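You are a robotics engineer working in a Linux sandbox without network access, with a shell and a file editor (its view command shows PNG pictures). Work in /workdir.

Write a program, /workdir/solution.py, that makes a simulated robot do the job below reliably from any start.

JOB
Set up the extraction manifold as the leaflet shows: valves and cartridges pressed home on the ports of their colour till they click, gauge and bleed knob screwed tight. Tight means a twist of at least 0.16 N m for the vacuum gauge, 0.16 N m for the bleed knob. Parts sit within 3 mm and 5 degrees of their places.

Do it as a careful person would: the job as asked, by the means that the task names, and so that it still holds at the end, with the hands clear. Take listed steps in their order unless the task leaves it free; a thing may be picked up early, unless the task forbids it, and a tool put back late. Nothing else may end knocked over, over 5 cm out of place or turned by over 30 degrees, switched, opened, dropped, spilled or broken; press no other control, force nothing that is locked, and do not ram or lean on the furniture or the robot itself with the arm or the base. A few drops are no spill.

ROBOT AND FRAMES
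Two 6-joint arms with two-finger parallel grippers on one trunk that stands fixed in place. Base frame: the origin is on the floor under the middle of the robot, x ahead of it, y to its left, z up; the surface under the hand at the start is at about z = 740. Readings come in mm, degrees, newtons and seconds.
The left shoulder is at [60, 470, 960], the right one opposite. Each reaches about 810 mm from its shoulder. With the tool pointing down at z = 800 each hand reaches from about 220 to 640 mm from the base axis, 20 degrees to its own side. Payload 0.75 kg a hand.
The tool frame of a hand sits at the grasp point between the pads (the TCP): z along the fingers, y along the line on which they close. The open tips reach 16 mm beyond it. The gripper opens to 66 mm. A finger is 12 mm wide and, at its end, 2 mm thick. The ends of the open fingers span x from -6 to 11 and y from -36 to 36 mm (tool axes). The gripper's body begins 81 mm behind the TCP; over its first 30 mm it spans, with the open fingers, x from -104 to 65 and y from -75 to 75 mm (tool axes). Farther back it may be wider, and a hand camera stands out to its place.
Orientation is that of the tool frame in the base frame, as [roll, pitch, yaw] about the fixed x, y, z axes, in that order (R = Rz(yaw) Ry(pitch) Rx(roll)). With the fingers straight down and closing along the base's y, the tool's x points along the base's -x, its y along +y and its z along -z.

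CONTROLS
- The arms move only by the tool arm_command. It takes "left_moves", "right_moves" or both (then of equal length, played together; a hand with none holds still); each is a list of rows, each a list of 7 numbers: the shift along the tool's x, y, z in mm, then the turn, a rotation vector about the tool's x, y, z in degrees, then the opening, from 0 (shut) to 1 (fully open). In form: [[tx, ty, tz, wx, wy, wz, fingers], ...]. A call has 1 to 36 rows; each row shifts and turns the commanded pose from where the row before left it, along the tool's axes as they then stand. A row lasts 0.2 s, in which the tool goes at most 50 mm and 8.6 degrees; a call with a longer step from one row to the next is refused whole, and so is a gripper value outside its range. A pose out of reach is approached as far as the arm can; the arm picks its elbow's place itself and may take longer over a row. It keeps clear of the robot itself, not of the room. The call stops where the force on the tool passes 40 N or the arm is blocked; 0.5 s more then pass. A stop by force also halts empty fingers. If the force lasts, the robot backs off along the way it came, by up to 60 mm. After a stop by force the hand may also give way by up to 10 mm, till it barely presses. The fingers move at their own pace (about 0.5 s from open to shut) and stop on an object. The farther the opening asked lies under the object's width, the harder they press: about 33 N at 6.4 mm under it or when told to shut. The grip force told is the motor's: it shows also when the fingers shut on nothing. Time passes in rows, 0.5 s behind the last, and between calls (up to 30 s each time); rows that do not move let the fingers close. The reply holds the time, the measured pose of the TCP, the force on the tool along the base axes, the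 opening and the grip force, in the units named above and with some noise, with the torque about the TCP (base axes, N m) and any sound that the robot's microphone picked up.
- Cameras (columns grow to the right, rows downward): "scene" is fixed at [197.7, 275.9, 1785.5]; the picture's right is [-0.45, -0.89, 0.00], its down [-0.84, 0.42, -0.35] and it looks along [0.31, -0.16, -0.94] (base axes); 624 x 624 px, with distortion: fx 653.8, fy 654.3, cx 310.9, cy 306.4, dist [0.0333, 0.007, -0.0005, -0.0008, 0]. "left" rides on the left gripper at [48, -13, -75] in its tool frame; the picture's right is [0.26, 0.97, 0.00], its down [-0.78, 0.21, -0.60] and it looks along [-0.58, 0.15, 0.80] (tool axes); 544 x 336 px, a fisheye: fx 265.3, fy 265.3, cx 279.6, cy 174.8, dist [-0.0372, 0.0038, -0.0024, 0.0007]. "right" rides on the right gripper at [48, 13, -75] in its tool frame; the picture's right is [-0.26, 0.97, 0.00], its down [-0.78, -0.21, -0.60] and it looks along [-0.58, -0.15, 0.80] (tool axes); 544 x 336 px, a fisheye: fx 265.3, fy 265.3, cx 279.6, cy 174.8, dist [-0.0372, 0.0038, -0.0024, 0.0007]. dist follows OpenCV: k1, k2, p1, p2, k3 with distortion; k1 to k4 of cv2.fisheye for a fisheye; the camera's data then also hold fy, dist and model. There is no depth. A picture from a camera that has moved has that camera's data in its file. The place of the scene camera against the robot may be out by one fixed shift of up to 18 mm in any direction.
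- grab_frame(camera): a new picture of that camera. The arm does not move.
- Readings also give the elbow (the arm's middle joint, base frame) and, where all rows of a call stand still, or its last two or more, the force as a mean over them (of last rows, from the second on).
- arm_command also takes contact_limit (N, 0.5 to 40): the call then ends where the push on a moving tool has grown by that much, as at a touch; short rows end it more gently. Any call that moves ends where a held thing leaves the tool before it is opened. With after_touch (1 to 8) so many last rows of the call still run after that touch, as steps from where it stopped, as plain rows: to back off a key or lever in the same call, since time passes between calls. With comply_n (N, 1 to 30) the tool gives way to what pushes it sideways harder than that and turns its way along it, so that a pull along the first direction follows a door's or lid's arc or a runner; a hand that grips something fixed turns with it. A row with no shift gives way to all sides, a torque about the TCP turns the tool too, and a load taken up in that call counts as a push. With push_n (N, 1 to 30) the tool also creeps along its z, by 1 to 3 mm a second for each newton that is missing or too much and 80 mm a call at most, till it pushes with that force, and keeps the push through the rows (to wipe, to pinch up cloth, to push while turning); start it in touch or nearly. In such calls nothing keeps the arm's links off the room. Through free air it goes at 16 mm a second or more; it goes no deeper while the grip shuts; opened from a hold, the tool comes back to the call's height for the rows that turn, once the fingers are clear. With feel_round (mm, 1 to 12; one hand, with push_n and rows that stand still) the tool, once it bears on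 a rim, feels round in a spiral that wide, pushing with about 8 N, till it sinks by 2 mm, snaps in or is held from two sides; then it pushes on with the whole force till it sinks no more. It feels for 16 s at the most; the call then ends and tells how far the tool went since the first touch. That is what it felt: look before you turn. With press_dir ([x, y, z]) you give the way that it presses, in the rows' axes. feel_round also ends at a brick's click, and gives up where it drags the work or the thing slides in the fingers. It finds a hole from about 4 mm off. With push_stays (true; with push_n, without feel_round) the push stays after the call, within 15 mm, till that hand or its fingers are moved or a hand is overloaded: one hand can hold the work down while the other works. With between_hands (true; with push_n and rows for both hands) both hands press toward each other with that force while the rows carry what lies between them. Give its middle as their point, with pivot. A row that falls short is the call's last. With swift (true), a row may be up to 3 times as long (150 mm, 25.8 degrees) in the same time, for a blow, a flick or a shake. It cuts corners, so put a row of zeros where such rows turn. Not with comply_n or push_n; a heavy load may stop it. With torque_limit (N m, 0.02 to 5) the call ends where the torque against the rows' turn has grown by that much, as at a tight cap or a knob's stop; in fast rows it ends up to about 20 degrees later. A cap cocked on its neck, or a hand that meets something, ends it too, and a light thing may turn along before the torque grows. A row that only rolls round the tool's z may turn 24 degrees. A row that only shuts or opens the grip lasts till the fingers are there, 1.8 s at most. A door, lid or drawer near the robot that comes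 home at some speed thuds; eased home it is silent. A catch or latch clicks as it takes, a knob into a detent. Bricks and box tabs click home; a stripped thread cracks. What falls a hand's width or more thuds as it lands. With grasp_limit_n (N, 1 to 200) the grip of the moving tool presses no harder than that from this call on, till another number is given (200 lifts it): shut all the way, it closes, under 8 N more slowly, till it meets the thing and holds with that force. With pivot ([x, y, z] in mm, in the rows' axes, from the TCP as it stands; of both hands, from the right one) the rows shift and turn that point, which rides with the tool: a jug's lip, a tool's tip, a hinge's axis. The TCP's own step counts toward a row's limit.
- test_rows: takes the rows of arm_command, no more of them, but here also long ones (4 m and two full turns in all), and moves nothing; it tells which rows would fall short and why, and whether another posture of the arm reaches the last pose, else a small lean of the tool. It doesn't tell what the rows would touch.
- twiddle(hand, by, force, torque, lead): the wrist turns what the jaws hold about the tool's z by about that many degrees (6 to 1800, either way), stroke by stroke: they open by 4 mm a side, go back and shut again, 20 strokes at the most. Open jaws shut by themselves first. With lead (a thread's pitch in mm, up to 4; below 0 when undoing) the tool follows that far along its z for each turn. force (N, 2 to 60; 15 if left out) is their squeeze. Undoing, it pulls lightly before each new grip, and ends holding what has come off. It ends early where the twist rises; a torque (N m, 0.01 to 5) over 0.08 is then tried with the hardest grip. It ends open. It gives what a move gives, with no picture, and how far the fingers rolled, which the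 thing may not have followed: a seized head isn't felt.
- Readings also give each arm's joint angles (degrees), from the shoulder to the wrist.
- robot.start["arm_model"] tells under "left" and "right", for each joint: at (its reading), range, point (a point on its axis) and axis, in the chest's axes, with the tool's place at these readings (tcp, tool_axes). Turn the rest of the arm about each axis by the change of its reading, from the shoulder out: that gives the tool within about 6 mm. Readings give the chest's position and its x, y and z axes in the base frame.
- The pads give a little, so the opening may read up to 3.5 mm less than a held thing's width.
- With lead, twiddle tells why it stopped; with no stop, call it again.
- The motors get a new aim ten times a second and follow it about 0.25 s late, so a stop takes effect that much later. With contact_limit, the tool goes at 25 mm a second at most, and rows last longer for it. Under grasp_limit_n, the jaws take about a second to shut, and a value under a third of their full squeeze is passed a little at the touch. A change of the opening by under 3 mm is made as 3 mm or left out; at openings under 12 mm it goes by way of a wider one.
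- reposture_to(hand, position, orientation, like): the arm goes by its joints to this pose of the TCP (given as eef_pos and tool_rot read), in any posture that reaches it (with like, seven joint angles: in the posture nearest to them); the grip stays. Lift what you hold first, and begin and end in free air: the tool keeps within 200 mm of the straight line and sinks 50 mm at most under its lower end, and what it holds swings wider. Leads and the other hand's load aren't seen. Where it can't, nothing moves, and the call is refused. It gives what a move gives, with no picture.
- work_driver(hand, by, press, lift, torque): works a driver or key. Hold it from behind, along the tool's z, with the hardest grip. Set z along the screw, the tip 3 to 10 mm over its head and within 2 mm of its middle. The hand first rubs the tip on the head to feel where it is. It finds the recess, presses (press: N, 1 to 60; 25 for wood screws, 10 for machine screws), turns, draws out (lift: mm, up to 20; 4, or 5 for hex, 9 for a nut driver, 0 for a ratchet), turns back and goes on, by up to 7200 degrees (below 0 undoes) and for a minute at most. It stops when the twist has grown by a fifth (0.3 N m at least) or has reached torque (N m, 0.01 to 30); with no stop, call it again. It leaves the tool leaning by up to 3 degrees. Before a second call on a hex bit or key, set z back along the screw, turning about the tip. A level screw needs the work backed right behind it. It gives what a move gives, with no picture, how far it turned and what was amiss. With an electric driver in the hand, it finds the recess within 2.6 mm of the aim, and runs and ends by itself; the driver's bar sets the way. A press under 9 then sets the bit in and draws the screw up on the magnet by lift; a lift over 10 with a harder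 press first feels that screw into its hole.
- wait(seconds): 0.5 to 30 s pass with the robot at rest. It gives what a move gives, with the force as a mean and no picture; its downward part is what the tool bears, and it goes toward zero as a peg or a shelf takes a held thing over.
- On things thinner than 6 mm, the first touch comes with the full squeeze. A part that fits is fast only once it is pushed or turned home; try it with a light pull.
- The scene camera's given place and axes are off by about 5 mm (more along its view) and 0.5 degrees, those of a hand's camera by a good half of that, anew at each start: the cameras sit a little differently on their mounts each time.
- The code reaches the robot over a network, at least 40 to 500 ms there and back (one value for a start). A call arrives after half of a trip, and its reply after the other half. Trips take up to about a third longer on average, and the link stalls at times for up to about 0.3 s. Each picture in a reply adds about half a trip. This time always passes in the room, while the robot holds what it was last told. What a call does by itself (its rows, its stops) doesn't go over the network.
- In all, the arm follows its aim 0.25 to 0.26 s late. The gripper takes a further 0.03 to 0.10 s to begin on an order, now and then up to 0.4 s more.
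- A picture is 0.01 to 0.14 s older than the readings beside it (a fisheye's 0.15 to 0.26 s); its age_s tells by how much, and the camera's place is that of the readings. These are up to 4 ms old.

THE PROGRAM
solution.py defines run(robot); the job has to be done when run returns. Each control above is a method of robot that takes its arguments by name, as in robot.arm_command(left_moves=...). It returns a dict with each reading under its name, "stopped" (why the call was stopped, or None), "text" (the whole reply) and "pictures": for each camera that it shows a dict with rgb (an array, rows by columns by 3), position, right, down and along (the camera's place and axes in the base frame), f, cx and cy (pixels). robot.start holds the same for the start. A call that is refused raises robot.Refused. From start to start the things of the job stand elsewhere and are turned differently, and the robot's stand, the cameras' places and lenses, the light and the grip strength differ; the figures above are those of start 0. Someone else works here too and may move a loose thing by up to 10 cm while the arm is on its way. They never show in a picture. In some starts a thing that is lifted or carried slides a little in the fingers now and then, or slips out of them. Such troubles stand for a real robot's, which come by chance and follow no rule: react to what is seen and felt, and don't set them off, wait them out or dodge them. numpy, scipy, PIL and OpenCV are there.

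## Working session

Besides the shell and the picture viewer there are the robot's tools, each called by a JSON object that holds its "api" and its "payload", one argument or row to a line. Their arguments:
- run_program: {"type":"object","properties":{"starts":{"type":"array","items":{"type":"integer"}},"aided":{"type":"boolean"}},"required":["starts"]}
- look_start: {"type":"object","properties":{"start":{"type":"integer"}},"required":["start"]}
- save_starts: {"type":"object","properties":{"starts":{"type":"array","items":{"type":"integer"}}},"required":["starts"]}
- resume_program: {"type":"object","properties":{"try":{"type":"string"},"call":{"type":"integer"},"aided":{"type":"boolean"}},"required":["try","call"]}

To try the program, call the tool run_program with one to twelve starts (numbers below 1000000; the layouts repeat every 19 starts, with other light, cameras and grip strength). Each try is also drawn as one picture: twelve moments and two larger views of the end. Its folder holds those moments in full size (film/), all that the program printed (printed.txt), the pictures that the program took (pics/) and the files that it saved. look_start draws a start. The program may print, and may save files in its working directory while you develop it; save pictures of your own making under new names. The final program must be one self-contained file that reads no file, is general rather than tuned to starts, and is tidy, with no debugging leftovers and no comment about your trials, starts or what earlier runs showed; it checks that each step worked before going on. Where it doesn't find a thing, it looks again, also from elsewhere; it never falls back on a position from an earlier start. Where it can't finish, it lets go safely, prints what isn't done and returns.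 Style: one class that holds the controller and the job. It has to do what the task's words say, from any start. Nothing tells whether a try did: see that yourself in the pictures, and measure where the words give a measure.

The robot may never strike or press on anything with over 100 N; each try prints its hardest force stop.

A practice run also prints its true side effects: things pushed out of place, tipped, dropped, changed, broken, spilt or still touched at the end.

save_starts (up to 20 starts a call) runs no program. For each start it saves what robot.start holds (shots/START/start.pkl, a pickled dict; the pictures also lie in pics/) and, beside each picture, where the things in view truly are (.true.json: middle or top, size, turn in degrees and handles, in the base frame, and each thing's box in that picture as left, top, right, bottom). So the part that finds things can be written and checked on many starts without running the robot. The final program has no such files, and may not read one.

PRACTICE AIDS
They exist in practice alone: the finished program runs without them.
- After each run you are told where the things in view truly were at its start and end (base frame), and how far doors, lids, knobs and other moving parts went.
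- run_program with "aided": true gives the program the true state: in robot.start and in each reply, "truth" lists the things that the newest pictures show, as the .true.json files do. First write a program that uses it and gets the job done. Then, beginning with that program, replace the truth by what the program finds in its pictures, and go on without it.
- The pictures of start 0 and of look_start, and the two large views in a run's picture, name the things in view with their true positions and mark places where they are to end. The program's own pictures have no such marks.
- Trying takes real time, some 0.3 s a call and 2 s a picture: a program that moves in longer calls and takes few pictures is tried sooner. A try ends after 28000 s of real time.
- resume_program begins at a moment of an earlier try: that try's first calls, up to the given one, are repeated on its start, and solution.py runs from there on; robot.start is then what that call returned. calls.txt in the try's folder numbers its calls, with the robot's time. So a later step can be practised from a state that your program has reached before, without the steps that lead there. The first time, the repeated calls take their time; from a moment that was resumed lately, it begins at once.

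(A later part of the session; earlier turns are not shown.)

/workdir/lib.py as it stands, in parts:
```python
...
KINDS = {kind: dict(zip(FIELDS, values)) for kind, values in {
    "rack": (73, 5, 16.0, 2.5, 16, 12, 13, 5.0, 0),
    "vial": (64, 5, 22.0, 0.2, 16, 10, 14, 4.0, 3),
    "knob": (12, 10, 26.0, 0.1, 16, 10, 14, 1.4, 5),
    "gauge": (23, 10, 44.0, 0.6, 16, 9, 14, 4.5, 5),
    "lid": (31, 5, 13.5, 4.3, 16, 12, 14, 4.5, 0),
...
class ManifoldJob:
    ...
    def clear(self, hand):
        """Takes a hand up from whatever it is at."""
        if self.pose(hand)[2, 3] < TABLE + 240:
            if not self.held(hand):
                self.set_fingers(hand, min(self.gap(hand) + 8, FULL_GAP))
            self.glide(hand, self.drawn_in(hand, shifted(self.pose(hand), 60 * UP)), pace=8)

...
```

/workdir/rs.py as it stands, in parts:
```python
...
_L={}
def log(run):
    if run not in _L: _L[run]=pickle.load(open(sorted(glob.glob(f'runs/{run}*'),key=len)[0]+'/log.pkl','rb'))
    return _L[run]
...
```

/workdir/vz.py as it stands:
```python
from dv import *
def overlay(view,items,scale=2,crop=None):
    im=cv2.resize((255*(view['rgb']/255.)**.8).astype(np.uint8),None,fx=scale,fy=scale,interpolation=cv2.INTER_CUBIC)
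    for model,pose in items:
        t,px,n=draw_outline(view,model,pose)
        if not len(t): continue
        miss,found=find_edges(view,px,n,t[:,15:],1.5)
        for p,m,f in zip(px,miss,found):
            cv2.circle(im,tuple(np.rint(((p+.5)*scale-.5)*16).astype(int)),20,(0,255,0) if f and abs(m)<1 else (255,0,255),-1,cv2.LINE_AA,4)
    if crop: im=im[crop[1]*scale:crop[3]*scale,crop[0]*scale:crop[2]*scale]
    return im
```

```bash
cd /workdir && cat pr.py show.py rs.py | head -80; python3 pr.py 037_start8 10 120 | cut -c1-220 | head -150
```

```text
# python3 pr.py run a b [all] : printed lines between calls
import sys,re,glob
d=sorted(glob.glob(f'runs/{sys.argv[1]}*'),key=len)[0]; a,b=int(sys.argv[2]),int(sys.argv[3]); n=0; pat=sys.argv[4] if sys.argv[4:] else None
for l in open(d+'/printed.txt'):
    m=re.match(r'\s*\[(\d+)\]',l)
    if m: n=int(m[1])
    if a<=n<=b and l.strip() and (pat is None or re.search(pat,l)):
        l=re.sub(r'\.0(?=[\], ])','',l.strip()); l=re.sub(r' +',' ',l).replace('[ ','[').replace(' ]',']').replace('[0. 0. 0.] [0. 0. 0.]','').replace('-0. ','0 ').replace('-0.]','0]').replace(' 0. ',' 0 ').replace('the commanded pose is now the measured one','').replace('est-true','e-t')
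        print(l[:175])
# python3 show.py run n1 n2 ... | a-b   -> v/a.png ; option s=scale c=cols raw=1 crop=u0,v0,u1,v1
import sys
from dv import *
from lib import *
exec(open('vz.py').read())
import rs; L=rs.log(sys.argv[1])['shots']; o=dict(a.split('=') for a in sys.argv[2:] if '=' in a); want=[]
for a in sys.argv[2:]:
    if '=' not in a: b=[int(x) for x in a.split('-')]; want+=range(b[0],b[-1]+1)
sc=float(o.get('s',1)); ims=[]
for x in L:
    if x['n'] not in want: continue
    v=rs.unpack(x['view']); v['image']=make_view(dict(rgb=v['rgb'],right=[1,0,0],down=[0,1,0],along=[0,0,1],position=[0,0,0],f=1,cx=0,cy=0))['image']; v['pose']=np.eye(4); k=max(2,int(np.ceil(sc)))
    im=cv2.resize((255*(v['rgb']/255.)**.75).astype(np.uint8),None,fx=k,fy=k,interpolation=cv2.INTER_CUBIC)
    for name,model,pose,ok,free in ([] if 'raw' in o else x['items']):
        v['free']=np.unpackbits(free)[:v['rgb'].size//3].reshape(v['rgb'].shape[:2])>0
        t,px,n=draw_outline(v,model,pose)
        if not len(t): continue
        miss,found=find_edges(v,px,n,t[:,15:],1.5)
        for p,m,f in zip(px,miss,found): cv2.circle(im,tuple(np.rint(((p+.5)*k-.5)*16).astype(int)),int(17*k/sc),((0,255,0) if ok else (0,200,255)) if f and abs(m)<1 else (255,0,255),-1,cv2.LINE_AA,4)
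    if 'crop' in o: c=[int(a)*k for a in o['crop'].split(',')]; im=im[c[1]:c[3],c[0]:c[2]]
    im=np.ascontiguousarray(cv2.resize(im,None,fx=sc/k,fy=sc/k,interpolation=cv2.INTER_AREA)); cv2.putText(im,str(x['n']),(4,18),0,.6,(255,255,0),2); ims.append(im)
sheet(ims,int(o.get('c',3)),'v/a.png')
# reload the job's state at a shot
import pickle,zlib,glob,sys,time
import numpy as np
from lib import *
np.set_printoptions(precision=2,suppress=True,linewidth=200)
_L={}
def log(run):
    if run not in _L: _L[run]=pickle.load(open(sorted(glob.glob(f'runs/{run}*'),key=len)[0]+'/log.pkl','rb'))
    return _L[run]
def unpack(view):
    v=dict(view); v.pop('maps',None)
    if v['rgb'].ndim<3:
        v['rgb']=cv2.imdecode(v['rgb'],1)
        for k in ('free','lens'):
            if k in v: v[k]=np.unpackbits(v[k])[:v['rgb'].size//3].reshape(v['rgb'].shape[:2])>0
    return v
def at(run,n):
    x=[s for s in log(run)['shots'] if s['n']==n][0]
    j=ManifoldJob.__new__(ManifoldJob); j.__dict__.update(pickle.loads(zlib.decompress(x['state']))); j.shapes,j.packed=kit()
    v=unpack(x['view']); v['image']=make_view(dict(rgb=v['rgb'],right=[1,0,0],down=[0,1,0],along=[0,0,1],position=[0,0,0],f=1,cx=0,cy=0))['image']
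    return j,v,x
[10] right right: ok 1.00/84/s0 [-0.2 -0.6 -1.4] [0. 0.1 0.]
[12] right right: ok 1.00/61/s0 [0. 0 0] [0 0 0]
[13] scene tank: ok 0.98/360/s3 [-5. -8.7 10.1] [0.6 -0.2 0]
[13] scene rack: ok 1.00/199/s0 [-0.3 -0.7 0.6] [0.1 0 0.]
[13] scene stand: ok 0.95/611/s0 [-0.2 -0.3 0.3] [0 0.1 0.]
[13] scene lid: ok 0.93/267/s0 [-0.1 -0.2 0.1] [0 0 0.]
[13] scene tray: ok 0.96/826/s2 [-1.5 -1.9 3.4] [-0.1 0.1 0]
[13] scene gauge: ok 0.92/85/s0 [0 0 0.] [0. 0 0.]
[13] scene knob: ok 1.00/48/s0 [0. 0 0] [0. 0 0]
plan knob {'at': 12, 'higher': 10, 'width': 26, 'weight': 0.1, 'lean': 16, 'spare': 10, 'hover': 14, 'entry': 1.4, 'push': 5, 'from': 30, 'to': 45, 'ease': 4.5, 'score': 10.2}
[15] right tank: ok 0.95/253/s4 0.95/253/s4 [6.2 5.5 6.1] [0.6 -2.1 -1.3]
[17] right tank: ok 0.96/232/s1 0.96/232/s1 [0.3 -0.7 0.4] [-0.1 0 -0.1]
[19] right tank: ok 0.91/204/s2 0.90/203/s1 [-0.6 -0.9 -0.3] [-0.1 0 -0.1]
[21] right knob: ok 0.98/46/s2 [3.4 2. 0.4] [0.1 -0.1 0]
[23] right knob: ok 0.36/17/s0 0.87/41/s4 [-2.4 -0.9 -0.9] [0. 0 0.]
[25] right knob: ok 0.92/44/s1 0.96/46/s0 [0.5 -0.2 -0.2] [0.1 0.1 0.1]
[27] right knob: ok 0.92/44/s0 0.94/45/s0 [0.4 0.3 -0.4] [0 0.1 0.]
[31] right knob: ok 1.00/27/s1 [0 -0.4 -0.4] [0. 0 0.] true [582, -331, 750] yaw -69 tilt 0 z [740, 759] e-t [-5.9 -0.2 -0.5]
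[33] right knob: ok 0.11/3/s0 0.97/29/s2 [-0.1 -0.2 -2.6] [-0.4 0.6 0] true [583, -330, 764] yaw -69 tilt 1 z [754, 773] e-t [-5.8 -0.8 -0.3]
[35] right knob: ok 0.93/28/s0 0.93/28/s0 [0.2 0.1 -0.2] [0.5 -0.5 0.1] true [497, -78, 885] yaw -55 tilt 1 z [875, 895] e-t [-4.4 1.4 -0.7]
[35] right tank: ok 0.98/162/s1 [-0.5 -0.1 -0.4] [-0.2 -0.1 0.]
[37] right knob: ok 0.80/24/s0 0.80/24/s0 [-0.1 -0.1 0.1] [0. 0.1 0] true [502, -73, 825] yaw -55 tilt 1 z [816, 835] e-t [-4.1 0.8 -0.2]
[37] right tank: ok 0.94/118/s3 0.95/120/s2 [0.4 -0.8 0.4] [-0.1 0 0.]
[39] right knob: ok 0.87/26/s0 0.87/26/s0 [-0.1 -0.1 0.1] [0 0 0] true [502, -74, 815] yaw -55 tilt 1 z [805, 825] e-t [-5. 1.6 -0.4]
[39] right tank: ok 0.97/113/s1 [-0.1 -0.1 0.3] [0 0 0.]
[44] right knob: ok 0.93/28/s0 0.93/28/s0 [0 0 0.] [0.1 0 0.] true [502, -73, 810] yaw -54 tilt 2 z [800, 820] e-t [-4.6 1.8 -1.7]
[44] right tank: ok 0.98/112/s0 [0.2 -0.1 0] [0. 0 0]
[48] right tank: ok 0.83/157/s2 0.82/156/s1 [-0.8 0.3 0.3] [-0.2 0.1 -0.2]
[48] right knob: FAIL 0.19/9/s0 0.19/8/s0  true [504, -59, 803] yaw -20 tilt 90 z [785, 821] e-t [-7.5 -12.7 5.6]
[49] right tank: ok 0.83/156/s1 0.83/157/s0 [0.3 0 0.1] [0 0 0]
[49] right knob: FAIL 0.21/10/s0 0.19/9/s0  true [504, -59, 803] yaw -20 tilt 90 z [785, 821] e-t [-7.5 -12.6 5.6]
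[50] t=121 stopped=None ['heard: thud, thud']
[54] right tank: ok 0.80/124/s4 0.83/128/s3 [-1.2 -0.7 1.6] [0.2 0.1 0.4]
[54] right knob: FAIL 0.08/2/s0 0.08/2/s0  true [-1179, -5067, 13] yaw -109 tilt 90 z [-5, 31] e-t [1676.3 4994.6 795.6]
[55] right tank: ok 0.81/126/s0 0.85/132/s0 [-0.3 0 0.1] [0. 0 0.1]
[55] right knob: FAIL 0.04/1/s0 0.12/3/s0  true [-1179, -5067, 13] yaw -109 tilt 90 z [-5, 31] e-t [1676.4 4994.5 795.6]
knob 9.4 [0.07, 0.06, 0.05, 0.08] true [-1179, -5067, 13] yaw -109 tilt 90 z [-5, 31] e-t [1676.4 4994.5 795.6]
[60] right tank: ok 0.82/126/s0 0.86/131/s0 [-0.3 -0.1 0.] [0. 0 0.1]
[60] right knob: FAIL 0.09/2/s0 0.12/3/s0  true [-1179, -5067, 13] yaw -109 tilt 90 z [-5, 31] e-t [1676.5 4994.4 795.6]
[61] right tank: ok 0.82/127/s0 0.86/131/s0 [-0.2 0.1 0.] [0. 0 0.]
[61] right knob: FAIL 0.09/2/s0 0.12/3/s0  true [-1179, -5067, 13] yaw -109 tilt 90 z [-5, 31] e-t [1676.5 4994.4 795.6]
knob 9.4 [0.02, 0.05, 0.05, 0.09] true [-1179, -5067, 13] yaw -109 tilt 90 z [-5, 31] e-t [1676.5 4994.4 795.6]
[66] right tank: ok 0.85/133/s0 0.87/136/s0 [-0.2 0.1 0.1] [0. 0 0.]
[66] right knob: FAIL 0.04/1/s0 0.13/3/s0  true [-1179, -5067, 13] yaw -109 tilt 90 z [-5, 31] e-t [1676.4 4994.4 795.6]
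[67] right tank: ok 0.86/135/s1 0.87/135/s0 [-0.1 -0.1 -0.1] [0. 0 0.]
[67] right knob: FAIL 0.09/2/s0 0.13/3/s0  true [-1179, -5067, 13] yaw -109 tilt 90 z [-5, 31] e-t [1676.5 4994.4 795.6]
knob 9.4 [0.06, 0.07, 0.04, 0.08] true [-1179, -5067, 13] yaw -109 tilt 90 z [-5, 31] e-t [1676.5 4994.4 795.6]
[72] right tank: ok 0.87/136/s0 0.87/137/s0 [-0.1 0 0.1] [0. 0 0.1]
[72] right knob: FAIL 0.08/2/s0 0.08/2/s0  true [-1179, -5067, 13] yaw -109 tilt 90 z [-5, 31] e-t [1676.6 4994.3 795.6]
[73] right tank: ok 0.86/135/s0 0.87/138/s1 [-0.1 0.1 0.] [0. 0 0.]
[73] right knob: FAIL 0.04/1/s0 0.04/1/s0  true [-1179, -5067, 13] yaw -109 tilt 90 z [-5, 31] e-t [1676.6 4994.3 795.6]
knob 9.4 [0.05, 0.06, 0.05, 0.07] true [-1179, -5067, 13] yaw -109 tilt 90 z [-5, 31] e-t [1676.6 4994.3 795.6]
[78] right tank: ok 0.84/128/s0 0.84/127/s0 [-0.1 -0.2 0.1] [0. 0 0.1]
[78] right knob: FAIL 0.09/2/s0 0.09/2/s0  true [-1179, -5067, 13] yaw -109 tilt 90 z [-5, 31] e-t [1676.7 4994.1 795.6]
[79] right tank: ok 0.82/125/s0 0.82/126/s0 [-0.1 0 0.] [0. 0 0.]
[79] right knob: FAIL 0.09/2/s0 0.09/2/s0  true [-1179, -5067, 13] yaw -109 tilt 90 z [-5, 31] e-t [1676.7 4994.1 795.6]
knob 9.4 [0.05, 0.04, 0.04, 0.06] true [-1179, -5067, 13] yaw -109 tilt 90 z [-5, 31] e-t [1676.7 4994.1 795.6]
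[84] right tank: ok 0.86/132/s0 0.86/134/s0 [0 0 0.] [0. 0 0.1]
[84] right knob: FAIL 0.08/2/s0 0.12/3/s0  true [-1179, -5067, 13] yaw -109 tilt 90 z [-5, 31] e-t [1676.9 4994. 795.6]
[85] right tank: ok 0.85/131/s0 0.86/134/s0 [-0.1 0.1 0.1] [0. 0 0.]
[85] right knob: FAIL 0.08/2/s0 0.08/2/s0  true [-1179, -5067, 13] yaw -109 tilt 90 z [-5, 31] e-t [1676.9 4994. 795.6]
knob 9.4 [0.01, 0.04, 0.06, 0.08] true [-1179, -5067, 13] yaw -109 tilt 90 z [-5, 31] e-t [1676.9 4994. 795.6]
[90] right tank: ok 0.87/136/s0 0.88/138/s0 [-0.1 0 0.] [0. 0 0.1]
[90] right knob: FAIL 0.08/2/s0 0.08/2/s0  true [-1179, -5067, 13] yaw -109 tilt 90 z [-5, 31] e-t [1677. 4994. 795.6]
[91] right tank: ok 0.86/134/s0 0.84/130/s0 [-0.1 0 0.] [0. 0 0.]
[91] right knob: FAIL 0.08/2/s0 0.08/2/s0  true [-1179, -5067, 13] yaw -109 tilt 90 z [-5, 31] e-t [1677. 4994. 795.6]
knob 9.4 [0, 0.04, 0.03, 0.05] true [-1179, -5067, 13] yaw -109 tilt 90 z [-5, 31] e-t [1677. 4994. 795.6]
[96] right tank: ok 0.85/133/s0 0.87/135/s0 [-0.1 0.1 0.1] [0. 0 0.]
[96] right knob: FAIL 0.08/2/s0 0.08/2/s0  true [-1179, -5067, 13] yaw -109 tilt 90 z [-5, 31] e-t [1677.1 4994. 795.6]
[97] right tank: ok 0.88/137/s0 0.88/138/s0 [-0.1 0.1 0.] [0. 0 0.]
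[97] right knob: FAIL 0.08/2/s0 0.08/2/s0  true [-1179, -5067, 13] yaw -109 tilt 90 z [-5, 31] e-t [1677.1 4994. 795.6]
knob 9.4 [0.05, 0.06, 0.06, 0.06] true [-1179, -5067, 13] yaw -109 tilt 90 z [-5, 31] e-t [1677.1 4994. 795.6]
[102] right tank: ok 0.86/134/s0 0.85/132/s0 [0 -0.1 0] [0 0 0.1]
[102] right knob: FAIL 0.08/2/s0 0.13/3/s0  true [-1179, -5067, 13] yaw -109 tilt 90 z [-5, 31] e-t [1677.2 4993.9 795.6]
[103] right tank: ok 0.89/138/s0 0.89/138/s0 [-0.1 0 0] [0. 0 0.]
[103] right knob: FAIL 0.12/3/s0 0.13/3/s0  true [-1179, -5067, 13] yaw -109 tilt 90 z [-5, 31] e-t [1677.2 4993.9 795.6]
knob 9.4 [0.07, 0.03, 0.01, 0.09] true [-1179, -5067, 13] yaw -109 tilt 90 z [-5, 31] e-t [1677.2 4993.9 795.6]
[108] right tank: ok 0.85/131/s0 0.87/135/s0 [0 0 0.2] [0. 0 0.]
[108] right knob: FAIL 0.13/3/s0 0.13/3/s0  true [-1179, -5067, 13] yaw -109 tilt 90 z [-5, 31] e-t [1677.2 4993.8 795.6]
[109] right tank: ok 0.85/132/s0 0.85/133/s0 [-0.2 -0.1 -0.1] [0 0 0.]
[109] right knob: FAIL 0.10/2/s0 0.10/2/s0  true [-1179, -5067, 13] yaw -109 tilt 90 z [-5, 31] e-t [1677.1 4993.8 795.6]
knob 9.4 [0.02, 0.04, 0.09, 0.03] true [-1179, -5067, 13] yaw -109 tilt 90 z [-5, 31] e-t [1677.1 4993.8 795.6]
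Trouble: the knob does not run down its thread.
[114] right tank: ok 0.95/168/s2 0.92/162/s1 [0.1 0.3 0.3] [0.1 0 -0.2]
[117] right tank: ok 0.85/162/s2 0.84/161/s1 [0.9 0.8 0.1] [0 0 -0.5]
[117] right knob: FAIL 0.06/3/s0 0.06/3/s0  true [-1179, -5067, 13] yaw -109 tilt 90 z [-5, 31] e-t [1676.7 4994.5 795.6]
[118] right tank: ok 0.86/165/s0 0.86/165/s0 [0. 0 0] [0. 0 0]
[118] right knob: FAIL 0.06/3/s0 0.06/3/s0  true [-1179, -5067, 13] yaw -109 tilt 90 z [-5, 31] e-t [1676.6 4994.5 795.6]
[119] t=505.3 stopped=stopped in row 11 (right hand): the held thing left the tool;  []
```

```bash
cd /workdir && python3 show.py 037_start8 39 44 48 s=1.0 c=3 && python3 - <<'E'
import rs,numpy as np
L=rs.log('037_start8')
for n,k,kw,r in L['calls']:
    if 37<=n<=50:
        t=[x for x in r.get('truth',[]) if 'knob' in x['name']]
        print(n,k,len(kw.get('right_moves',[])),r.get('time'),r.get('right_eef_pos'),r.get('right_contact_force'),r.get('right_finger_gap'),r.get('right_grasp_force'),[(x['centre'],x['tilt']) for x in t])
E
```

```text
37 grab_frame 0 None None None None None [([502.0, -73.0, 825.0], 1)]
38 arm_command 8 98.6 [500.0, -65.8, 833.2] [-1.7, -3.3, -0.3] 24.8 33.0 [([502.0, -74.0, 815.0], 1)]
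39 grab_frame 0 None None None None None [([502.0, -74.0, 815.0], 1)]
40 arm_command 3 100.3 [499.4, -65.4, 828.6] [-8.1, -7.5, 0.8] 24.8 32.7 [([502.0, -73.0, 811.0], 1)]
41 arm_command 3 101.5 [499.4, -65.0, 828.1] [-8.1, -7.4, 0.5] 24.8 32.4 [([502.0, -73.0, 810.0], 1)]
42 arm_command 3 102.8 [500.1, -64.6, 828.3] [-3.7, -2.9, 0.9] 24.8 33.1 [([502.0, -72.0, 810.0], 1)]
43 arm_command 3 104.0 [499.6, -64.5, 827.3] [-9.1, -9.6, 3.3] 24.8 33.4 [([502.0, -73.0, 810.0], 2)]
44 grab_frame 0 None None None None None [([502.0, -73.0, 810.0], 2)]
45 arm_command 5 106.0 [499.8, -64.5, 827.6] [1.7, -0.4, 0.0] 24.8 32.7 [([502.0, -73.0, 810.0], 2)]
46 arm_command 1 110.3 [499.5, -63.9, 827.5] [0.8, 1.7, -0.6] 32.9 0.2 [([506.0, -60.0, 803.0], 90)]
47 arm_command 14 113.7 [500.7, -68.6, 822.3] [-4.2, -3.1, -0.1] 32.9 0.0 [([504.0, -59.0, 803.0], 90)]
48 grab_frame 0 None None None None None [([504.0, -59.0, 803.0], 90)]
49 grab_frame 0 None None None None None [([504.0, -59.0, 803.0], 90)]
50 arm_command 20 121.0 [494.1, -63.1, 826.6] [-7.2, -9.0, 1.6] 0.0 24.5 [([165.0, -1142.0, 13.0], 90)]
```

View /workdir/v/a.png

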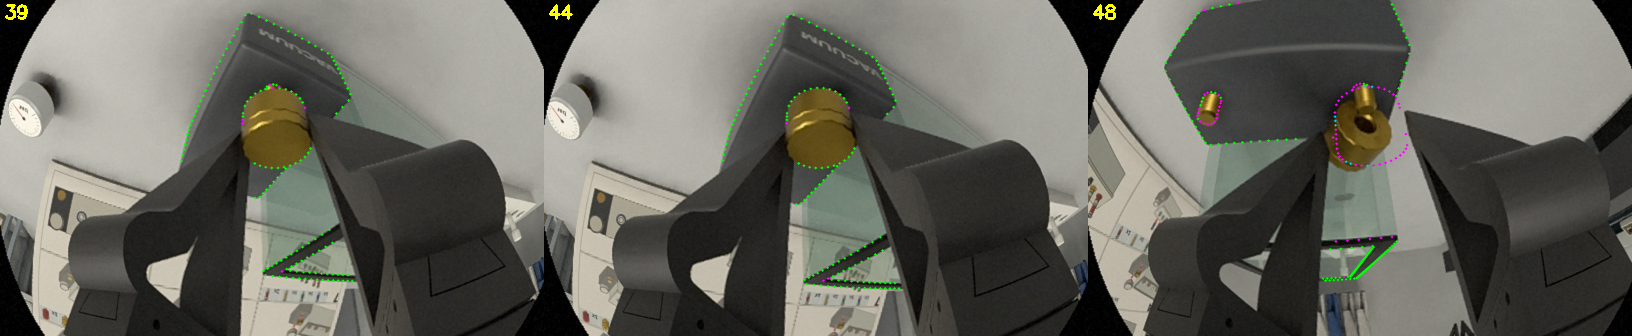

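```bash
cd /workdir && cat > t58.py <<'E'
import rs,glob,sys,numpy as np
from lib import *
np.set_printoptions(precision=1,suppress=True,linewidth=200)
name=sys.argv[1]
for d in sorted(glob.glob('runs/0[23]*_start*')):
    run=d.split('/')[1]
    try: L=rs.log(run)
    except Exception as e: continue
    C=[c for c in L['calls'] if c[1]=='arm_command']
    prev=None; tank=None
    for i,(n,k,kw,r) in enumerate(C):
        T={x['name']:x for x in r.get('truth',[])}
        tank=T.get('glass vacuum tank',tank)
        t=[x for a,x in T.items() if name in a]
        if not t or not tank: continue
        t=t[0]; g=r['right_finger_gap']; w=KINDS[name]['width']
        if prev and prev[0]<w and prev[0]>w-4 and g>w+2 and prev[1]['foot_top_z'][0]>785:
            print(run,n,'before',prev[1]['centre'],prev[1]['foot_top_z'],prev[1]['tilt'],'after',t['centre'],t['foot_top_z'],t['tilt'],'tank',tank['centre'],tank['yaw'],'F',prev[2]); break
        prev=(g,t,r['right_contact_force'])
    rs._L.clear()
E
python3 t58.py knob; python3 t58.py gauge
```

```text
(no output)
```

```bash
cd /workdir && for s in 6 11 12; do echo == $s; grep -h "^knob\|^gauge\|UNSURE" runs/037_start$s/printed.txt | cut -c1-200; done; python3 pr.py 037_start11 90 145 | cut -c1-200 | head -70
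```

```text
== 6
knob 5.6 [0.1, 0.09, 0.08, 0.1] true [501.0, -74.0, 806.0] yaw -61.0 tilt 0 z [796.0, 815.0] est-true [-1.8  7.7 -1.2]
knob 4.6 [0.07, 0.09, 0.11, 0.08] true [501.0, -74.0, 805.0] yaw -59.0 tilt 0 z [795.0, 814.0] est-true [-1.7  7.7 -1.2]
knob 3.4 [0.12, 0.1, 0.13, 0.11] true [501.0, -74.0, 803.0] yaw -60.0 tilt 0 z [794.0, 813.0] est-true [-1.5  7.7 -0.3]
knob 2.5 [0.11, 0.08, 0.05, 0.06] true [501.0, -74.0, 802.0] yaw -59.0 tilt 0 z [793.0, 812.0] est-true [-1.5  7.5 -0.3]
knob 1.1 [0.09, 0.13, 0.09, 0.11] true [501.0, -74.0, 801.0] yaw -59.0 tilt 0 z [791.0, 810.0] est-true [-1.5  7.4 -0.7]
knob -0.1 [0.08, 0.12, 0.1, 0.14] true [501.0, -74.0, 800.0] yaw -40.0 tilt 0 z [790.0, 809.0] est-true [-1.3  7.3 -0.9]
knob firm [0.38, 0.45, 0.4] true [502.0, -74.0, 800.0] yaw -56.0 tilt 0 z [790.0, 809.0] est-true [-2.3  7.3 -0.9]
gauge 2.1 [0.08, 0.07, 0.06, 0.1] true [568.0, -74.0, 809.0] yaw 30.0 tilt 0 z [792.0, 825.0] est-true [-2.7  7.4 -0.4]
gauge 1.4 [0.08, 0.06, 0.09, 0.09] true [568.0, -74.0, 808.0] yaw 165.0 tilt 0 z [792.0, 825.0] est-true [-2.8  7.3 -0.1]
gauge 0.7 [0.1, 0.1, 0.08, 0.03] true [568.0, -74.0, 808.0] yaw -59.0 tilt 0 z [791.0, 824.0] est-true [-2.8  7.5 -0.8]
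gauge 0.1 [0.09, 0.01, 0.08, 0.07] true [568.0, -74.0, 807.0] yaw 76.0 tilt 0 z [791.0, 824.0] est-true [-2.9  7.4 -0.4]
gauge firm [-0.01, 0.03, -0.01, 0.12, 0.36, 0.32] true [568.0, -75.0, 807.0] yaw -106.0 tilt 0 z [790.0, 823.0] est-true [-3.1  8.2 -0.9]
UNSURE []
== 11
knob 5.5 [0.12, 0.1, 0.11, 0.08] true [501.0, -74.0, 806.0] yaw -106.0 tilt 0 z [797.0, 816.0] est-true [-4.2  7.3 -1.1]
knob 4.6 [0.02, 0.11, 0.11, 0.09] true [501.0, -74.0, 805.0] yaw -106.0 tilt 0 z [795.0, 814.0] est-true [-4.   7.2 -1.1]
knob 3.3 [0.1, 0.08, 0.08, 0.08] true [501.0, -74.0, 804.0] yaw -104.0 tilt 0 z [794.0, 813.0] est-true [-4.3  7.3 -1.4]
knob 2.1 [0.09, 0.11, 0.11, 0.12] true [501.0, -74.0, 802.0] yaw -104.0 tilt 0 z [793.0, 812.0] est-true [-4.   7.2 -0.5]
knob 0.9 [0.04, 0.1, 0.08, 0.08] true [501.0, -74.0, 801.0] yaw -103.0 tilt 0 z [792.0, 811.0] est-true [-3.9  7.3 -0.7]
knob -0.3 [0.08, 0.01, 0.08, 0.02] true [501.0, -74.0, 800.0] yaw -103.0 tilt 0 z [790.0, 809.0] est-true [-3.4  7.2 -0.9]
knob firm [0.14, 0.24, 0.2, 0.21] true [503.0, -75.0, 800.0] yaw -158.0 tilt 0 z [790.0, 809.0] est-true [-5.4  8.2 -0.9]
UNSURE []
== 12
knob 5.4 [0.02, 0.06, 0.05, 0.07] true [501.0, -74.0, 806.0] yaw -81.0 tilt 0 z [796.0, 815.0] est-true [-1.1  0.9 -1.4]
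knob 4.6 [0.06, 0.03, 0.07, 0.02] true [501.0, -74.0, 805.0] yaw -81.0 tilt 0 z [795.0, 814.0] est-true [-1.7  1.  -1.2]
knob 3.6 [0.02, 0.04, 0.06, 0.05] true [501.0, -74.0, 803.0] yaw -80.0 tilt 0 z [794.0, 813.0] est-true [-1.4  0.8 -0.3]
knob 2.5 [0.04, 0.07, 0.07, 0.03] true [501.0, -74.0, 802.0] yaw -80.0 tilt 0 z [793.0, 812.0] est-true [-1.9  0.7 -0.3]
knob 1.4 [0.08, 0.09, 0.05, 0.12] true [501.0, -74.0, 801.0] yaw -80.0 tilt 0 z [791.0, 810.0] est-true [-1.5  0.7 -0.5]
knob 0.4 [0.07, 0.03, 0.0, 0.06] true [502.0, -74.0, 800.0] yaw 9.0 tilt 0 z [790.0, 809.0] est-true [-1.8  0.5 -0.4]
knob 0.4 [0.07, 0.16, 0.2, 0.18] true [503.0, -74.0, 800.0] yaw -74.0 tilt 0 z [790.0, 809.0] est-true [-2.8  0.7 -0.4]
knob firm [0.15, 0.12, 0.18, 0.2, 0.2] true [507.0, -76.0, 800.0] yaw -84.0 tilt 0 z [790.0, 809.0] est-true [-2.2  1.5 -1. ]
gauge 2.6 [0.02, 0.01, 0.0, 0.0] true [573.0, -74.0, 809.0] yaw 61.0 tilt 0 z [793.0, 826.0] est-true [-1.2  0.2 -0. ]
gauge 1.6 [-0.02, 0.04, 0.03, -0.01] true [573.0, -74.0, 808.0] yaw -140.0 tilt 0 z [792.0, 825.0] est-true [-1.2  0.3  0.1]
gauge 1.0 [0.02, 0.01, 0.04, 0.01] true [573.0, -74.0, 808.0] yaw 14.0 tilt 0 z [791.0, 824.0] est-true [-1.3  0.4 -0.5]
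gauge 0.6 [-0.01, 0.04, -0.01, 0.02] true [573.0, -74.0, 807.0] yaw 167.0 tilt 0 z [791.0, 824.0] est-true [-1.1  0.3  0. ]
gauge firm [-0.01, 0.05, 0.04, -0.03, -0.03, 0.11, 0.31, 0.37] true [573.0, -74.0, 807.0] yaw -95.0 tilt 0 z [790.0, 823.0] est-true [-1.1  0.3 -0.6]
UNSURE []
[93] right tank: ok 0.90/225/s2 0.91/226/s2 [-1.2 0.1 0.1] [0.1 0.1 0.6]
== MARK knob screwed tight call 93 t=331.2
plan gauge {'at': 33, 'higher': 10, 'width': 44, 'weight': 0.6, 'lean': 40, 'spare': 6, 'hover': 14, 'entry': 4.5, 'push': 5, 'from': 40, 'to': 35, 'ease': -4.5, 'score': -3.8
[95] right tank: ok 0.95/207/s2 0.95/207/s2 [0.4 1. 1.4] [0.2 0 0.1]
[97] right tank: ok 0.93/129/s1 0.94/129/s1 [0 -0.4 -0.7] [-0.1 0 0.]
[99] right tank: ok 0.88/119/s1 0.88/119/s1 [-0.2 -0.2 0.3] [-0.1 0 0]
[101] right gauge: ok 0.97/84/s0 0.95/83/s0 [-0.6 -0.6 0.] [0 0 0]
[103] right gauge: FAIL 0.06/5/s0 0.14/12/s0  true [620, -155, 759] yaw -76 tilt 47 z [727, 790] e-t [7.2 95.7 -2.5]
Trouble: the gauge is not where it was.
[108] scene gauge: ok 0.79/22/s12 [23.6 65.6 0] [0. 0 0.2]
plan gauge {'at': 28, 'higher': 10, 'width': 44, 'weight': 0.6, 'lean': 32, 'spare': 7.5, 'hover': 14, 'entry': 4.5, 'push': 5, 'from': 84.8, 'to': 40, 'ease': -16.7, 'score':
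[111] right tank: ok 0.99/166/s0 [0.2 0.1 -0.3] [0. 0 0]
[113] right tank: ok 0.93/111/s0 0.93/111/s0 [0.1 -0.1 -0.1] [0 0 0]
[115] right tank: ok 0.86/96/s1 0.87/97/s0 [-0.3 -0.4 0.2] [-0.1 0 0.]
[117] right gauge: FAIL 0.12/5/s0 0.19/8/s0  true [620, -154, 758] yaw -75 tilt 50 z [727, 790] e-t [-93.9 142.1 -1.5]
Trouble: the gauge is not where it was.
[131] scene gauge: ok 0.59/17/s0 [-0.7 0.2 0] [0 0 0.]
plan gauge {'at': 23, 'higher': 10, 'width': 44, 'weight': 0.6, 'lean': 28, 'spare': 9, 'hover': 14, 'entry': 4.5, 'push': 5, 'from': 45, 'to': 50, 'ease': -10.6, 'score': -6.
[134] right tank: ok 0.98/147/s1 [1.1 0.2 0.] [0.1 -0.1 -0.1]
[136] right tank: ok 0.83/108/s0 0.85/110/s0 [0.2 -0.1 -0.1] [0. 0 0]
[138] right tank: ok 0.90/112/s2 0.90/112/s1 [-0.7 -0.4 0.4] [-0.1 0 0.1]
[140] right gauge: FAIL 0.28/15/s0 0.42/22/s3  true [620, -154, 758] yaw -75 tilt 50 z [727, 790] e-t [-119.1 77. -1.5]
Trouble: the gauge is not where it was.
```

```bash
cd /workdir && python3 show.py 037_start11 99 101 103 108 s=0.9 c=2 && python3 - <<'E'
import rs,numpy as np
L=rs.log('037_start11')
for n,k,kw,r in L['calls']:
    if 96<=n<=108:
        t=[x for x in r.get('truth',[]) if 'gauge' in x['name']]
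        print(n,k,len(kw.get('right_moves',[])),r.get('time'),r.get('right_eef_pos'),r.get('right_tool_rot'),r.get('right_contact_force'),r.get('right_finger_gap'),[(x['centre'],x['tilt']) for x in t])
print(L['calls'][100][3]['truth'][0])
E
```

```text
96 arm_command 8 339.8 [537.4, -95.4, 857.1] [-176.3, 39.6, -139.9] [0.6, 0.5, 0.8] 66.0 [([631.0, -67.0, 757.0], 0)]
97 grab_frame 0 None None None None None [([631.0, -67.0, 757.0], 0)]
98 arm_command 7 342.0 [566.4, -74.3, 856.8] [-176.2, 39.6, -139.8] [-1.1, -0.3, -1.5] 66.0 [([631.0, -67.0, 757.0], 0)]
99 grab_frame 0 None None None None None [([631.0, -67.0, 757.0], 0)]
100 arm_command 7 344.3 [595.7, -94.8, 866.1] [-176.2, 39.5, -135.2] [-7.6, -4.1, -2.0] 66.0 [([631.0, -67.0, 757.0], 0)]
101 grab_frame 0 None None None None None [([631.0, -67.0, 757.0], 0)]
102 arm_command 10 347.6 [625.2, -67.6, 823.3] [-176.2, 39.9, -135.2] [4.3, 3.1, -0.4] 66.0 [([621.0, -152.0, 759.0], 55)]
103 grab_frame 0 None None None None None [([620.0, -155.0, 759.0], 47)]
104 arm_command 1 348.8 [625.3, -67.5, 823.3] [-176.2, 40.0, -135.2] [8.1, 5.0, 0.0] 66.0 [([620.0, -154.0, 758.0], 50)]
105 arm_command 15 352.4 [625.3, -67.9, 880.0] [-176.0, 39.8, -135.0] [-4.0, -2.6, -2.7] 66.0 [([620.0, -154.0, 758.0], 50)]
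106 arm_command 31 359.1 [290.4, -473.6, 1028.4] [-179.8, 0.0, -176.9] [1.5, 0.8, 0.7] 66.0 [([620.0, -154.0, 758.0], 50)]
107 arm_command 17 363.1 [124.3, -660.6, 1026.4] [-179.8, -0.9, 113.1] [2.0, -2.5, 1.1] 66.0 [([620.0, -154.0, 758.0], 50)]
108 grab_frame 0 None None None None None [([620.0, -154.0, 758.0], 50)]
{'name': 'vial rack', 'centre': [367.0, 318.0, 781.0], 'size': [196.0, 76.0, 82.0], 'yaw': -61.0, 'tilt': 0, 'foot_top_z': [740.0, 822.0]}
```

View /workdir/v/a.png

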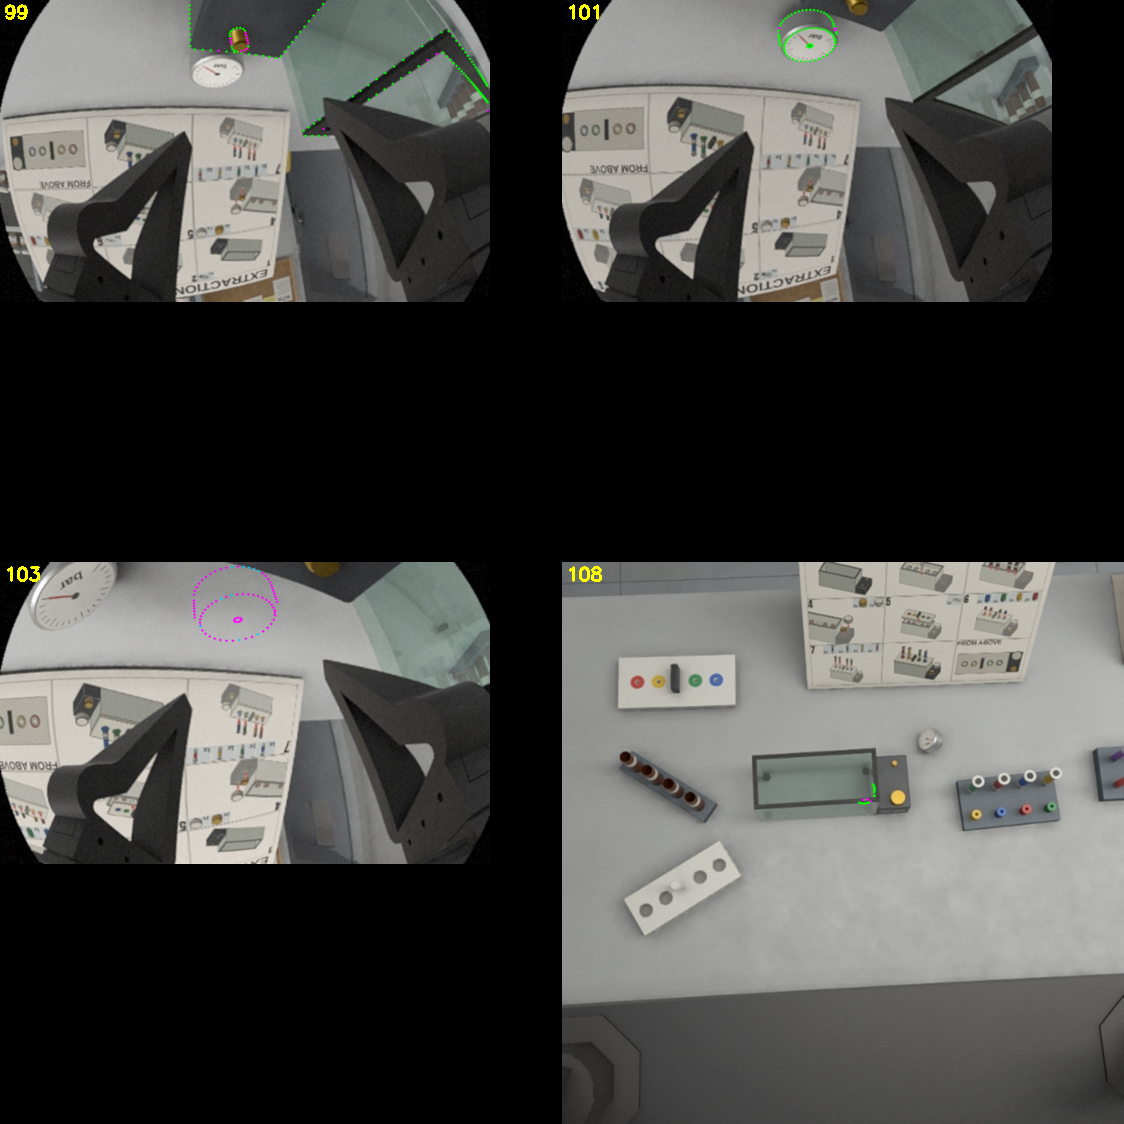

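```bash
cd /workdir && ls runs | tr '\n' ' '; cat > t59.py <<'E'
import rs,glob,sys,numpy as np
np.set_printoptions(precision=0,suppress=True,linewidth=200)
for d in sorted(glob.glob('runs/0*_start*')):
    run=d.split('/')[1]
    if run[:3]<sys.argv[1]: continue
    try: L=rs.log(run)
    except Exception as e: continue
    prev={}
    for n,k,kw,r in L.get('calls',[]):
        if k=='grab_frame' or 'truth' not in r: continue
        if r.get('stopped') and 'left the tool' in r['stopped']: print(run,n,'LEFT TOOL')
        hands=[np.array(r[h+'_eef_pos']) for h in ('left','right')]
        cur={}
        for x in r['truth']: cur.setdefault(x['name'],[]).append(x)
        for name,xs in cur.items():
            if name in prev and len(xs)==1==len(prev[name][0]):
                a,b=prev[name][0][0],xs[0]; dd=np.linalg.norm(np.subtract(a['centre'],b['centre']))
                gaps=[r['left_finger_gap'],r['right_finger_gap']]
                near=[np.linalg.norm(h-b['centre']) for h in hands]
                if dd>12 and abs(a['centre'][2]-b['centre'][2])<8 and b['foot_top_z'][0]<745 and prev[name][1]>=n-6: print(run,n,name,a['centre'],a['yaw'],'->',b['centre'],b['yaw'],'tilt',b['tilt'],'d',int(dd),'hands',np.array(near),gaps)
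            prev[name]=(xs,n)
    rs._L.clear()
E
python3 t59.py 010
```

```text
002_start0 003_start0 004_start1 005_start1 005_start12 005_start16 005_start2 005_start3 005_start5 005_start8 005_start9 006_start0 007_start0 008_start0 009_start0 010_start0 011_start0 012_start0 013_start0 014_start0 015_start0 016_start0 017_start0 018_start0 019_start0 020_start0 021_start0 022_start0 023_start0 024_start0 025_start0 026_start0 027_start0 028_start0 029_start0 030_start0 031_start0 032_start0 033_start1 033_start2 034_start19 034_start20 034_start21 034_start22 034_start23 034_start24 034_start25 034_start26 034_start27 034_start28 034_start29 034_start30 035_start1 035_start10 035_start11 035_start12 035_start2 035_start3 035_start4 035_start5 035_start6 035_start7 035_start8 035_start9 036_start10 036_start12 036_start3 036_start8 037_start11 037_start12 037_start6 037_start8 015_start0 36 manifold lid [733.0, 364.0, 761.0] -97.0 -> [717.0, 366.0, 764.0] -97.0 tilt 5 d 16 hands [  20. 1208.] [13.7, 30.0]
030_start0 431 LEFT TOOL
030_start0 434 LEFT TOOL
030_start0 437 LEFT TOOL
030_start0 440 LEFT TOOL
030_start0 443 LEFT TOOL
030_start0 446 LEFT TOOL
030_start0 449 LEFT TOOL
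030_start0 452 LEFT TOOL
030_start0 455 LEFT TOOL
032_start0 277 bleed knob [661.0, -311.0, 750.0] -106.0 -> [694.0, -350.0, 750.0] 126.0 tilt 0 d 51 hands [1185.   78.] [65.9, 65.9]
035_start1 337 LEFT TOOL
035_start1 341 LEFT TOOL
035_start1 342 LEFT TOOL
035_start1 343 LEFT TOOL
035_start1 346 LEFT TOOL
035_start1 347 LEFT TOOL
035_start1 348 LEFT TOOL
035_start1 349 LEFT TOOL
035_start1 352 LEFT TOOL
035_start1 353 LEFT TOOL
035_start1 354 LEFT TOOL
035_start1 355 LEFT TOOL
035_start1 358 LEFT TOOL
035_start1 359 LEFT TOOL
035_start1 360 LEFT TOOL
035_start1 361 LEFT TOOL
035_start1 364 LEFT TOOL
035_start1 365 LEFT TOOL
035_start1 366 LEFT TOOL
035_start1 367 LEFT TOOL
035_start1 370 LEFT TOOL
035_start1 371 LEFT TOOL
035_start1 372 LEFT TOOL
035_start1 373 LEFT TOOL
035_start1 376 LEFT TOOL
035_start1 377 LEFT TOOL
035_start1 378 LEFT TOOL
035_start1 379 LEFT TOOL
035_start1 382 LEFT TOOL
035_start1 383 LEFT TOOL
035_start1 384 LEFT TOOL
035_start1 385 LEFT TOOL
035_start1 398 LEFT TOOL
035_start1 399 LEFT TOOL
035_start1 400 LEFT TOOL
035_start1 403 LEFT TOOL
035_start1 404 LEFT TOOL
035_start1 405 LEFT TOOL
035_start1 406 LEFT TOOL
035_start1 409 LEFT TOOL
035_start1 410 LEFT TOOL
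035_start1 415 LEFT TOOL
035_start1 416 LEFT TOOL
035_start1 417 LEFT TOOL
035_start1 418 LEFT TOOL
035_start1 421 LEFT TOOL
035_start1 422 LEFT TOOL
035_start1 423 LEFT TOOL
035_start1 424 LEFT TOOL
035_start1 428 LEFT TOOL
035_start1 429 LEFT TOOL
035_start1 430 LEFT TOOL
035_start1 433 LEFT TOOL
035_start1 434 LEFT TOOL
035_start1 435 LEFT TOOL
035_start1 436 LEFT TOOL
035_start1 439 LEFT TOOL
035_start1 440 LEFT TOOL
035_start1 441 LEFT TOOL
035_start1 442 LEFT TOOL
035_start1 445 LEFT TOOL
035_start1 446 LEFT TOOL
035_start1 448 LEFT TOOL
035_start1 451 LEFT TOOL
035_start1 452 LEFT TOOL
035_start1 453 LEFT TOOL
035_start1 454 LEFT TOOL
035_start1 467 LEFT TOOL
035_start1 468 LEFT TOOL
035_start1 469 LEFT TOOL
035_start1 470 LEFT TOOL
035_start1 473 LEFT TOOL
035_start1 475 LEFT TOOL
035_start1 476 LEFT TOOL
035_start1 479 LEFT TOOL
035_start1 480 LEFT TOOL
035_start1 481 LEFT TOOL
035_start1 482 LEFT TOOL
035_start1 485 LEFT TOOL
035_start1 486 LEFT TOOL
035_start1 487 LEFT TOOL
035_start1 488 LEFT TOOL
035_start1 491 LEFT TOOL
035_start1 492 LEFT TOOL
035_start1 493 LEFT TOOL
035_start1 494 LEFT TOOL
035_start1 497 LEFT TOOL
035_start1 498 LEFT TOOL
035_start1 499 LEFT TOOL
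035_start1 500 LEFT TOOL
035_start1 503 LEFT TOOL
035_start1 504 LEFT TOOL
035_start1 505 LEFT TOOL
035_start1 506 LEFT TOOL
035_start1 509 LEFT TOOL
035_start1 510 LEFT TOOL
035_start1 511 LEFT TOOL
035_start1 512 LEFT TOOL
035_start1 515 LEFT TOOL
035_start1 516 LEFT TOOL
035_start1 517 LEFT TOOL
035_start1 521 LEFT TOOL
035_start1 522 LEFT TOOL
035_start1 523 LEFT TOOL
035_start1 524 LEFT TOOL
035_start11 310 vacuum gauge [631.0, -67.0, 757.0] -84.0 -> [623.0, -45.0, 758.0] -86.0 tilt 51 d 23 hands [893.  44.] [65.8, 0.0]
035_start12 22 vial rack [391.0, 277.0, 781.0] -92.0 -> [351.0, 238.0, 781.0] -92.0 tilt 0 d 55 hands [104. 954.] [66.0, 30.0]
035_start2 574 manifold lid [757.0, 340.0, 760.0] -67.0 -> [746.0, 363.0, 765.0] -61.0 tilt 3 d 25 hands [  25. 1218.] [13.5, 66.0]
035_start3 492 manifold lid [756.0, 356.0, 761.0] -107.0 -> [733.0, 361.0, 765.0] -107.0 tilt 6 d 23 hands [  24. 1214.] [13.5, 66.0]
035_start4 22 vial rack [415.0, 297.0, 781.0] -126.0 -> [381.0, 339.0, 781.0] -124.0 tilt 0 d 54 hands [ 104. 1057.] [66.1, 30.0]
035_start5 691 manifold lid [756.0, 358.0, 760.0] -109.0 -> [849.0, 380.0, 760.0] -110.0 tilt 0 d 95 hands [ 125. 1290.] [65.5, 65.8]
035_start8 283 LEFT TOOL
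035_start8 284 LEFT TOOL
035_start8 287 LEFT TOOL
035_start8 288 LEFT TOOL
035_start8 289 LEFT TOOL
035_start8 290 LEFT TOOL
035_start8 293 LEFT TOOL
035_start8 294 LEFT TOOL
035_start8 295 LEFT TOOL
035_start8 296 LEFT TOOL
035_start8 299 LEFT TOOL
035_start8 300 LEFT TOOL
035_start8 301 LEFT TOOL
035_start8 302 LEFT TOOL
035_start8 314 LEFT TOOL
035_start8 315 LEFT TOOL
035_start8 316 LEFT TOOL
035_start8 317 LEFT TOOL
035_start8 320 LEFT TOOL
035_start8 321 LEFT TOOL
035_start8 322 LEFT TOOL
035_start8 323 LEFT TOOL
035_start8 328 LEFT TOOL
035_start8 329 LEFT TOOL
035_start8 332 LEFT TOOL
035_start8 333 LEFT TOOL
035_start8 334 LEFT TOOL
035_start8 335 LEFT TOOL
035_start8 338 LEFT TOOL
035_start8 339 LEFT TOOL
035_start8 340 LEFT TOOL
035_start8 341 LEFT TOOL
035_start8 344 LEFT TOOL
035_start8 345 LEFT TOOL
035_start8 346 LEFT TOOL
035_start8 347 LEFT TOOL
035_start8 350 LEFT TOOL
035_start8 351 LEFT TOOL
035_start8 352 LEFT TOOL
035_start8 353 LEFT TOOL
035_start8 356 LEFT TOOL
035_start8 357 LEFT TOOL
035_start8 358 LEFT TOOL
035_start8 359 LEFT TOOL
035_start8 362 LEFT TOOL
035_start8 363 LEFT TOOL
035_start8 364 LEFT TOOL
035_start8 365 LEFT TOOL
035_start8 368 LEFT TOOL
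035_start8 369 LEFT TOOL
035_start8 370 LEFT TOOL
035_start8 371 LEFT TOOL
035_start8 384 LEFT TOOL
035_start8 385 LEFT TOOL
035_start8 386 LEFT TOOL
035_start8 387 LEFT TOOL
035_start8 390 LEFT TOOL
035_start8 391 LEFT TOOL
035_start8 392 LEFT TOOL
035_start8 393 LEFT TOOL
035_start8 396 LEFT TOOL
035_start8 397 LEFT TOOL
035_start8 398 LEFT TOOL
035_start8 399 LEFT TOOL
035_start8 402 LEFT TOOL
035_start8 403 LEFT TOOL
035_start8 404 LEFT TOOL
035_start8 405 LEFT TOOL
035_start8 408 LEFT TOOL
035_start8 409 LEFT TOOL
035_start8 410 LEFT TOOL
035_start8 411 LEFT TOOL
035_start8 414 LEFT TOOL
035_start8 415 LEFT TOOL
035_start8 416 LEFT TOOL
035_start8 417 LEFT TOOL
035_start8 420 LEFT TOOL
035_start8 421 LEFT TOOL
035_start8 422 LEFT TOOL
035_start8 423 LEFT TOOL
035_start8 426 LEFT TOOL
035_start8 427 LEFT TOOL
035_start8 428 LEFT TOOL
035_start8 429 LEFT TOOL
035_start8 432 LEFT TOOL
035_start8 433 LEFT TOOL
035_start8 434 LEFT TOOL
035_start8 435 LEFT TOOL
035_start8 438 LEFT TOOL
035_start8 439 LEFT TOOL
035_start8 440 LEFT TOOL
035_start8 441 LEFT TOOL
035_start8 454 LEFT TOOL
035_start8 456 LEFT TOOL
035_start8 460 LEFT TOOL
035_start8 462 LEFT TOOL
035_start8 467 LEFT TOOL
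035_start9 249 bleed knob [542.0, -252.0, 750.0] -110.0 -> [522.0, -177.0, 750.0] -109.0 tilt 0 d 77 hands [958.  99.] [65.5, 66.0]
036_start12 22 bleed knob [685.0, -216.0, 750.0] -121.0 -> [714.0, -130.0, 750.0] -123.0 tilt 0 d 90 hands [1019.  115.] [30.0, 66.0]
036_start12 48 bleed knob [714.0, -130.0, 750.0] -123.0 -> [696.0, -142.0, 750.0] -125.0 tilt 1 d 21 hands [1019.   17.] [30.0, 25.0]
036_start8 145 vacuum gauge [598.0, -237.0, 757.0] -98.0 -> [604.0, -322.0, 757.0] -95.0 tilt 0 d 85 hands [1122.  112.] [30.0, 65.9]
037_start11 102 vacuum gauge [631.0, -67.0, 757.0] -84.0 -> [621.0, -152.0, 759.0] -72.0 tilt 55 d 85 hands [984. 106.] [29.9, 66.0]
037_start8 51 bleed knob [165.0, -1142.0, 13.0] 71.0 -> [-982.0, -4492.0, 13.0] 71.0 tilt 90 d 3540 hands [5364. 4739.] [30.0, 0.0]
037_start8 52 bleed knob [-982.0, -4492.0, 13.0] 71.0 -> [-1179.0, -5067.0, 13.0] -109.0 tilt 90 d 607 hands [5958. 5338.] [30.0, 0.0]
037_start8 119 LEFT TOOL
```

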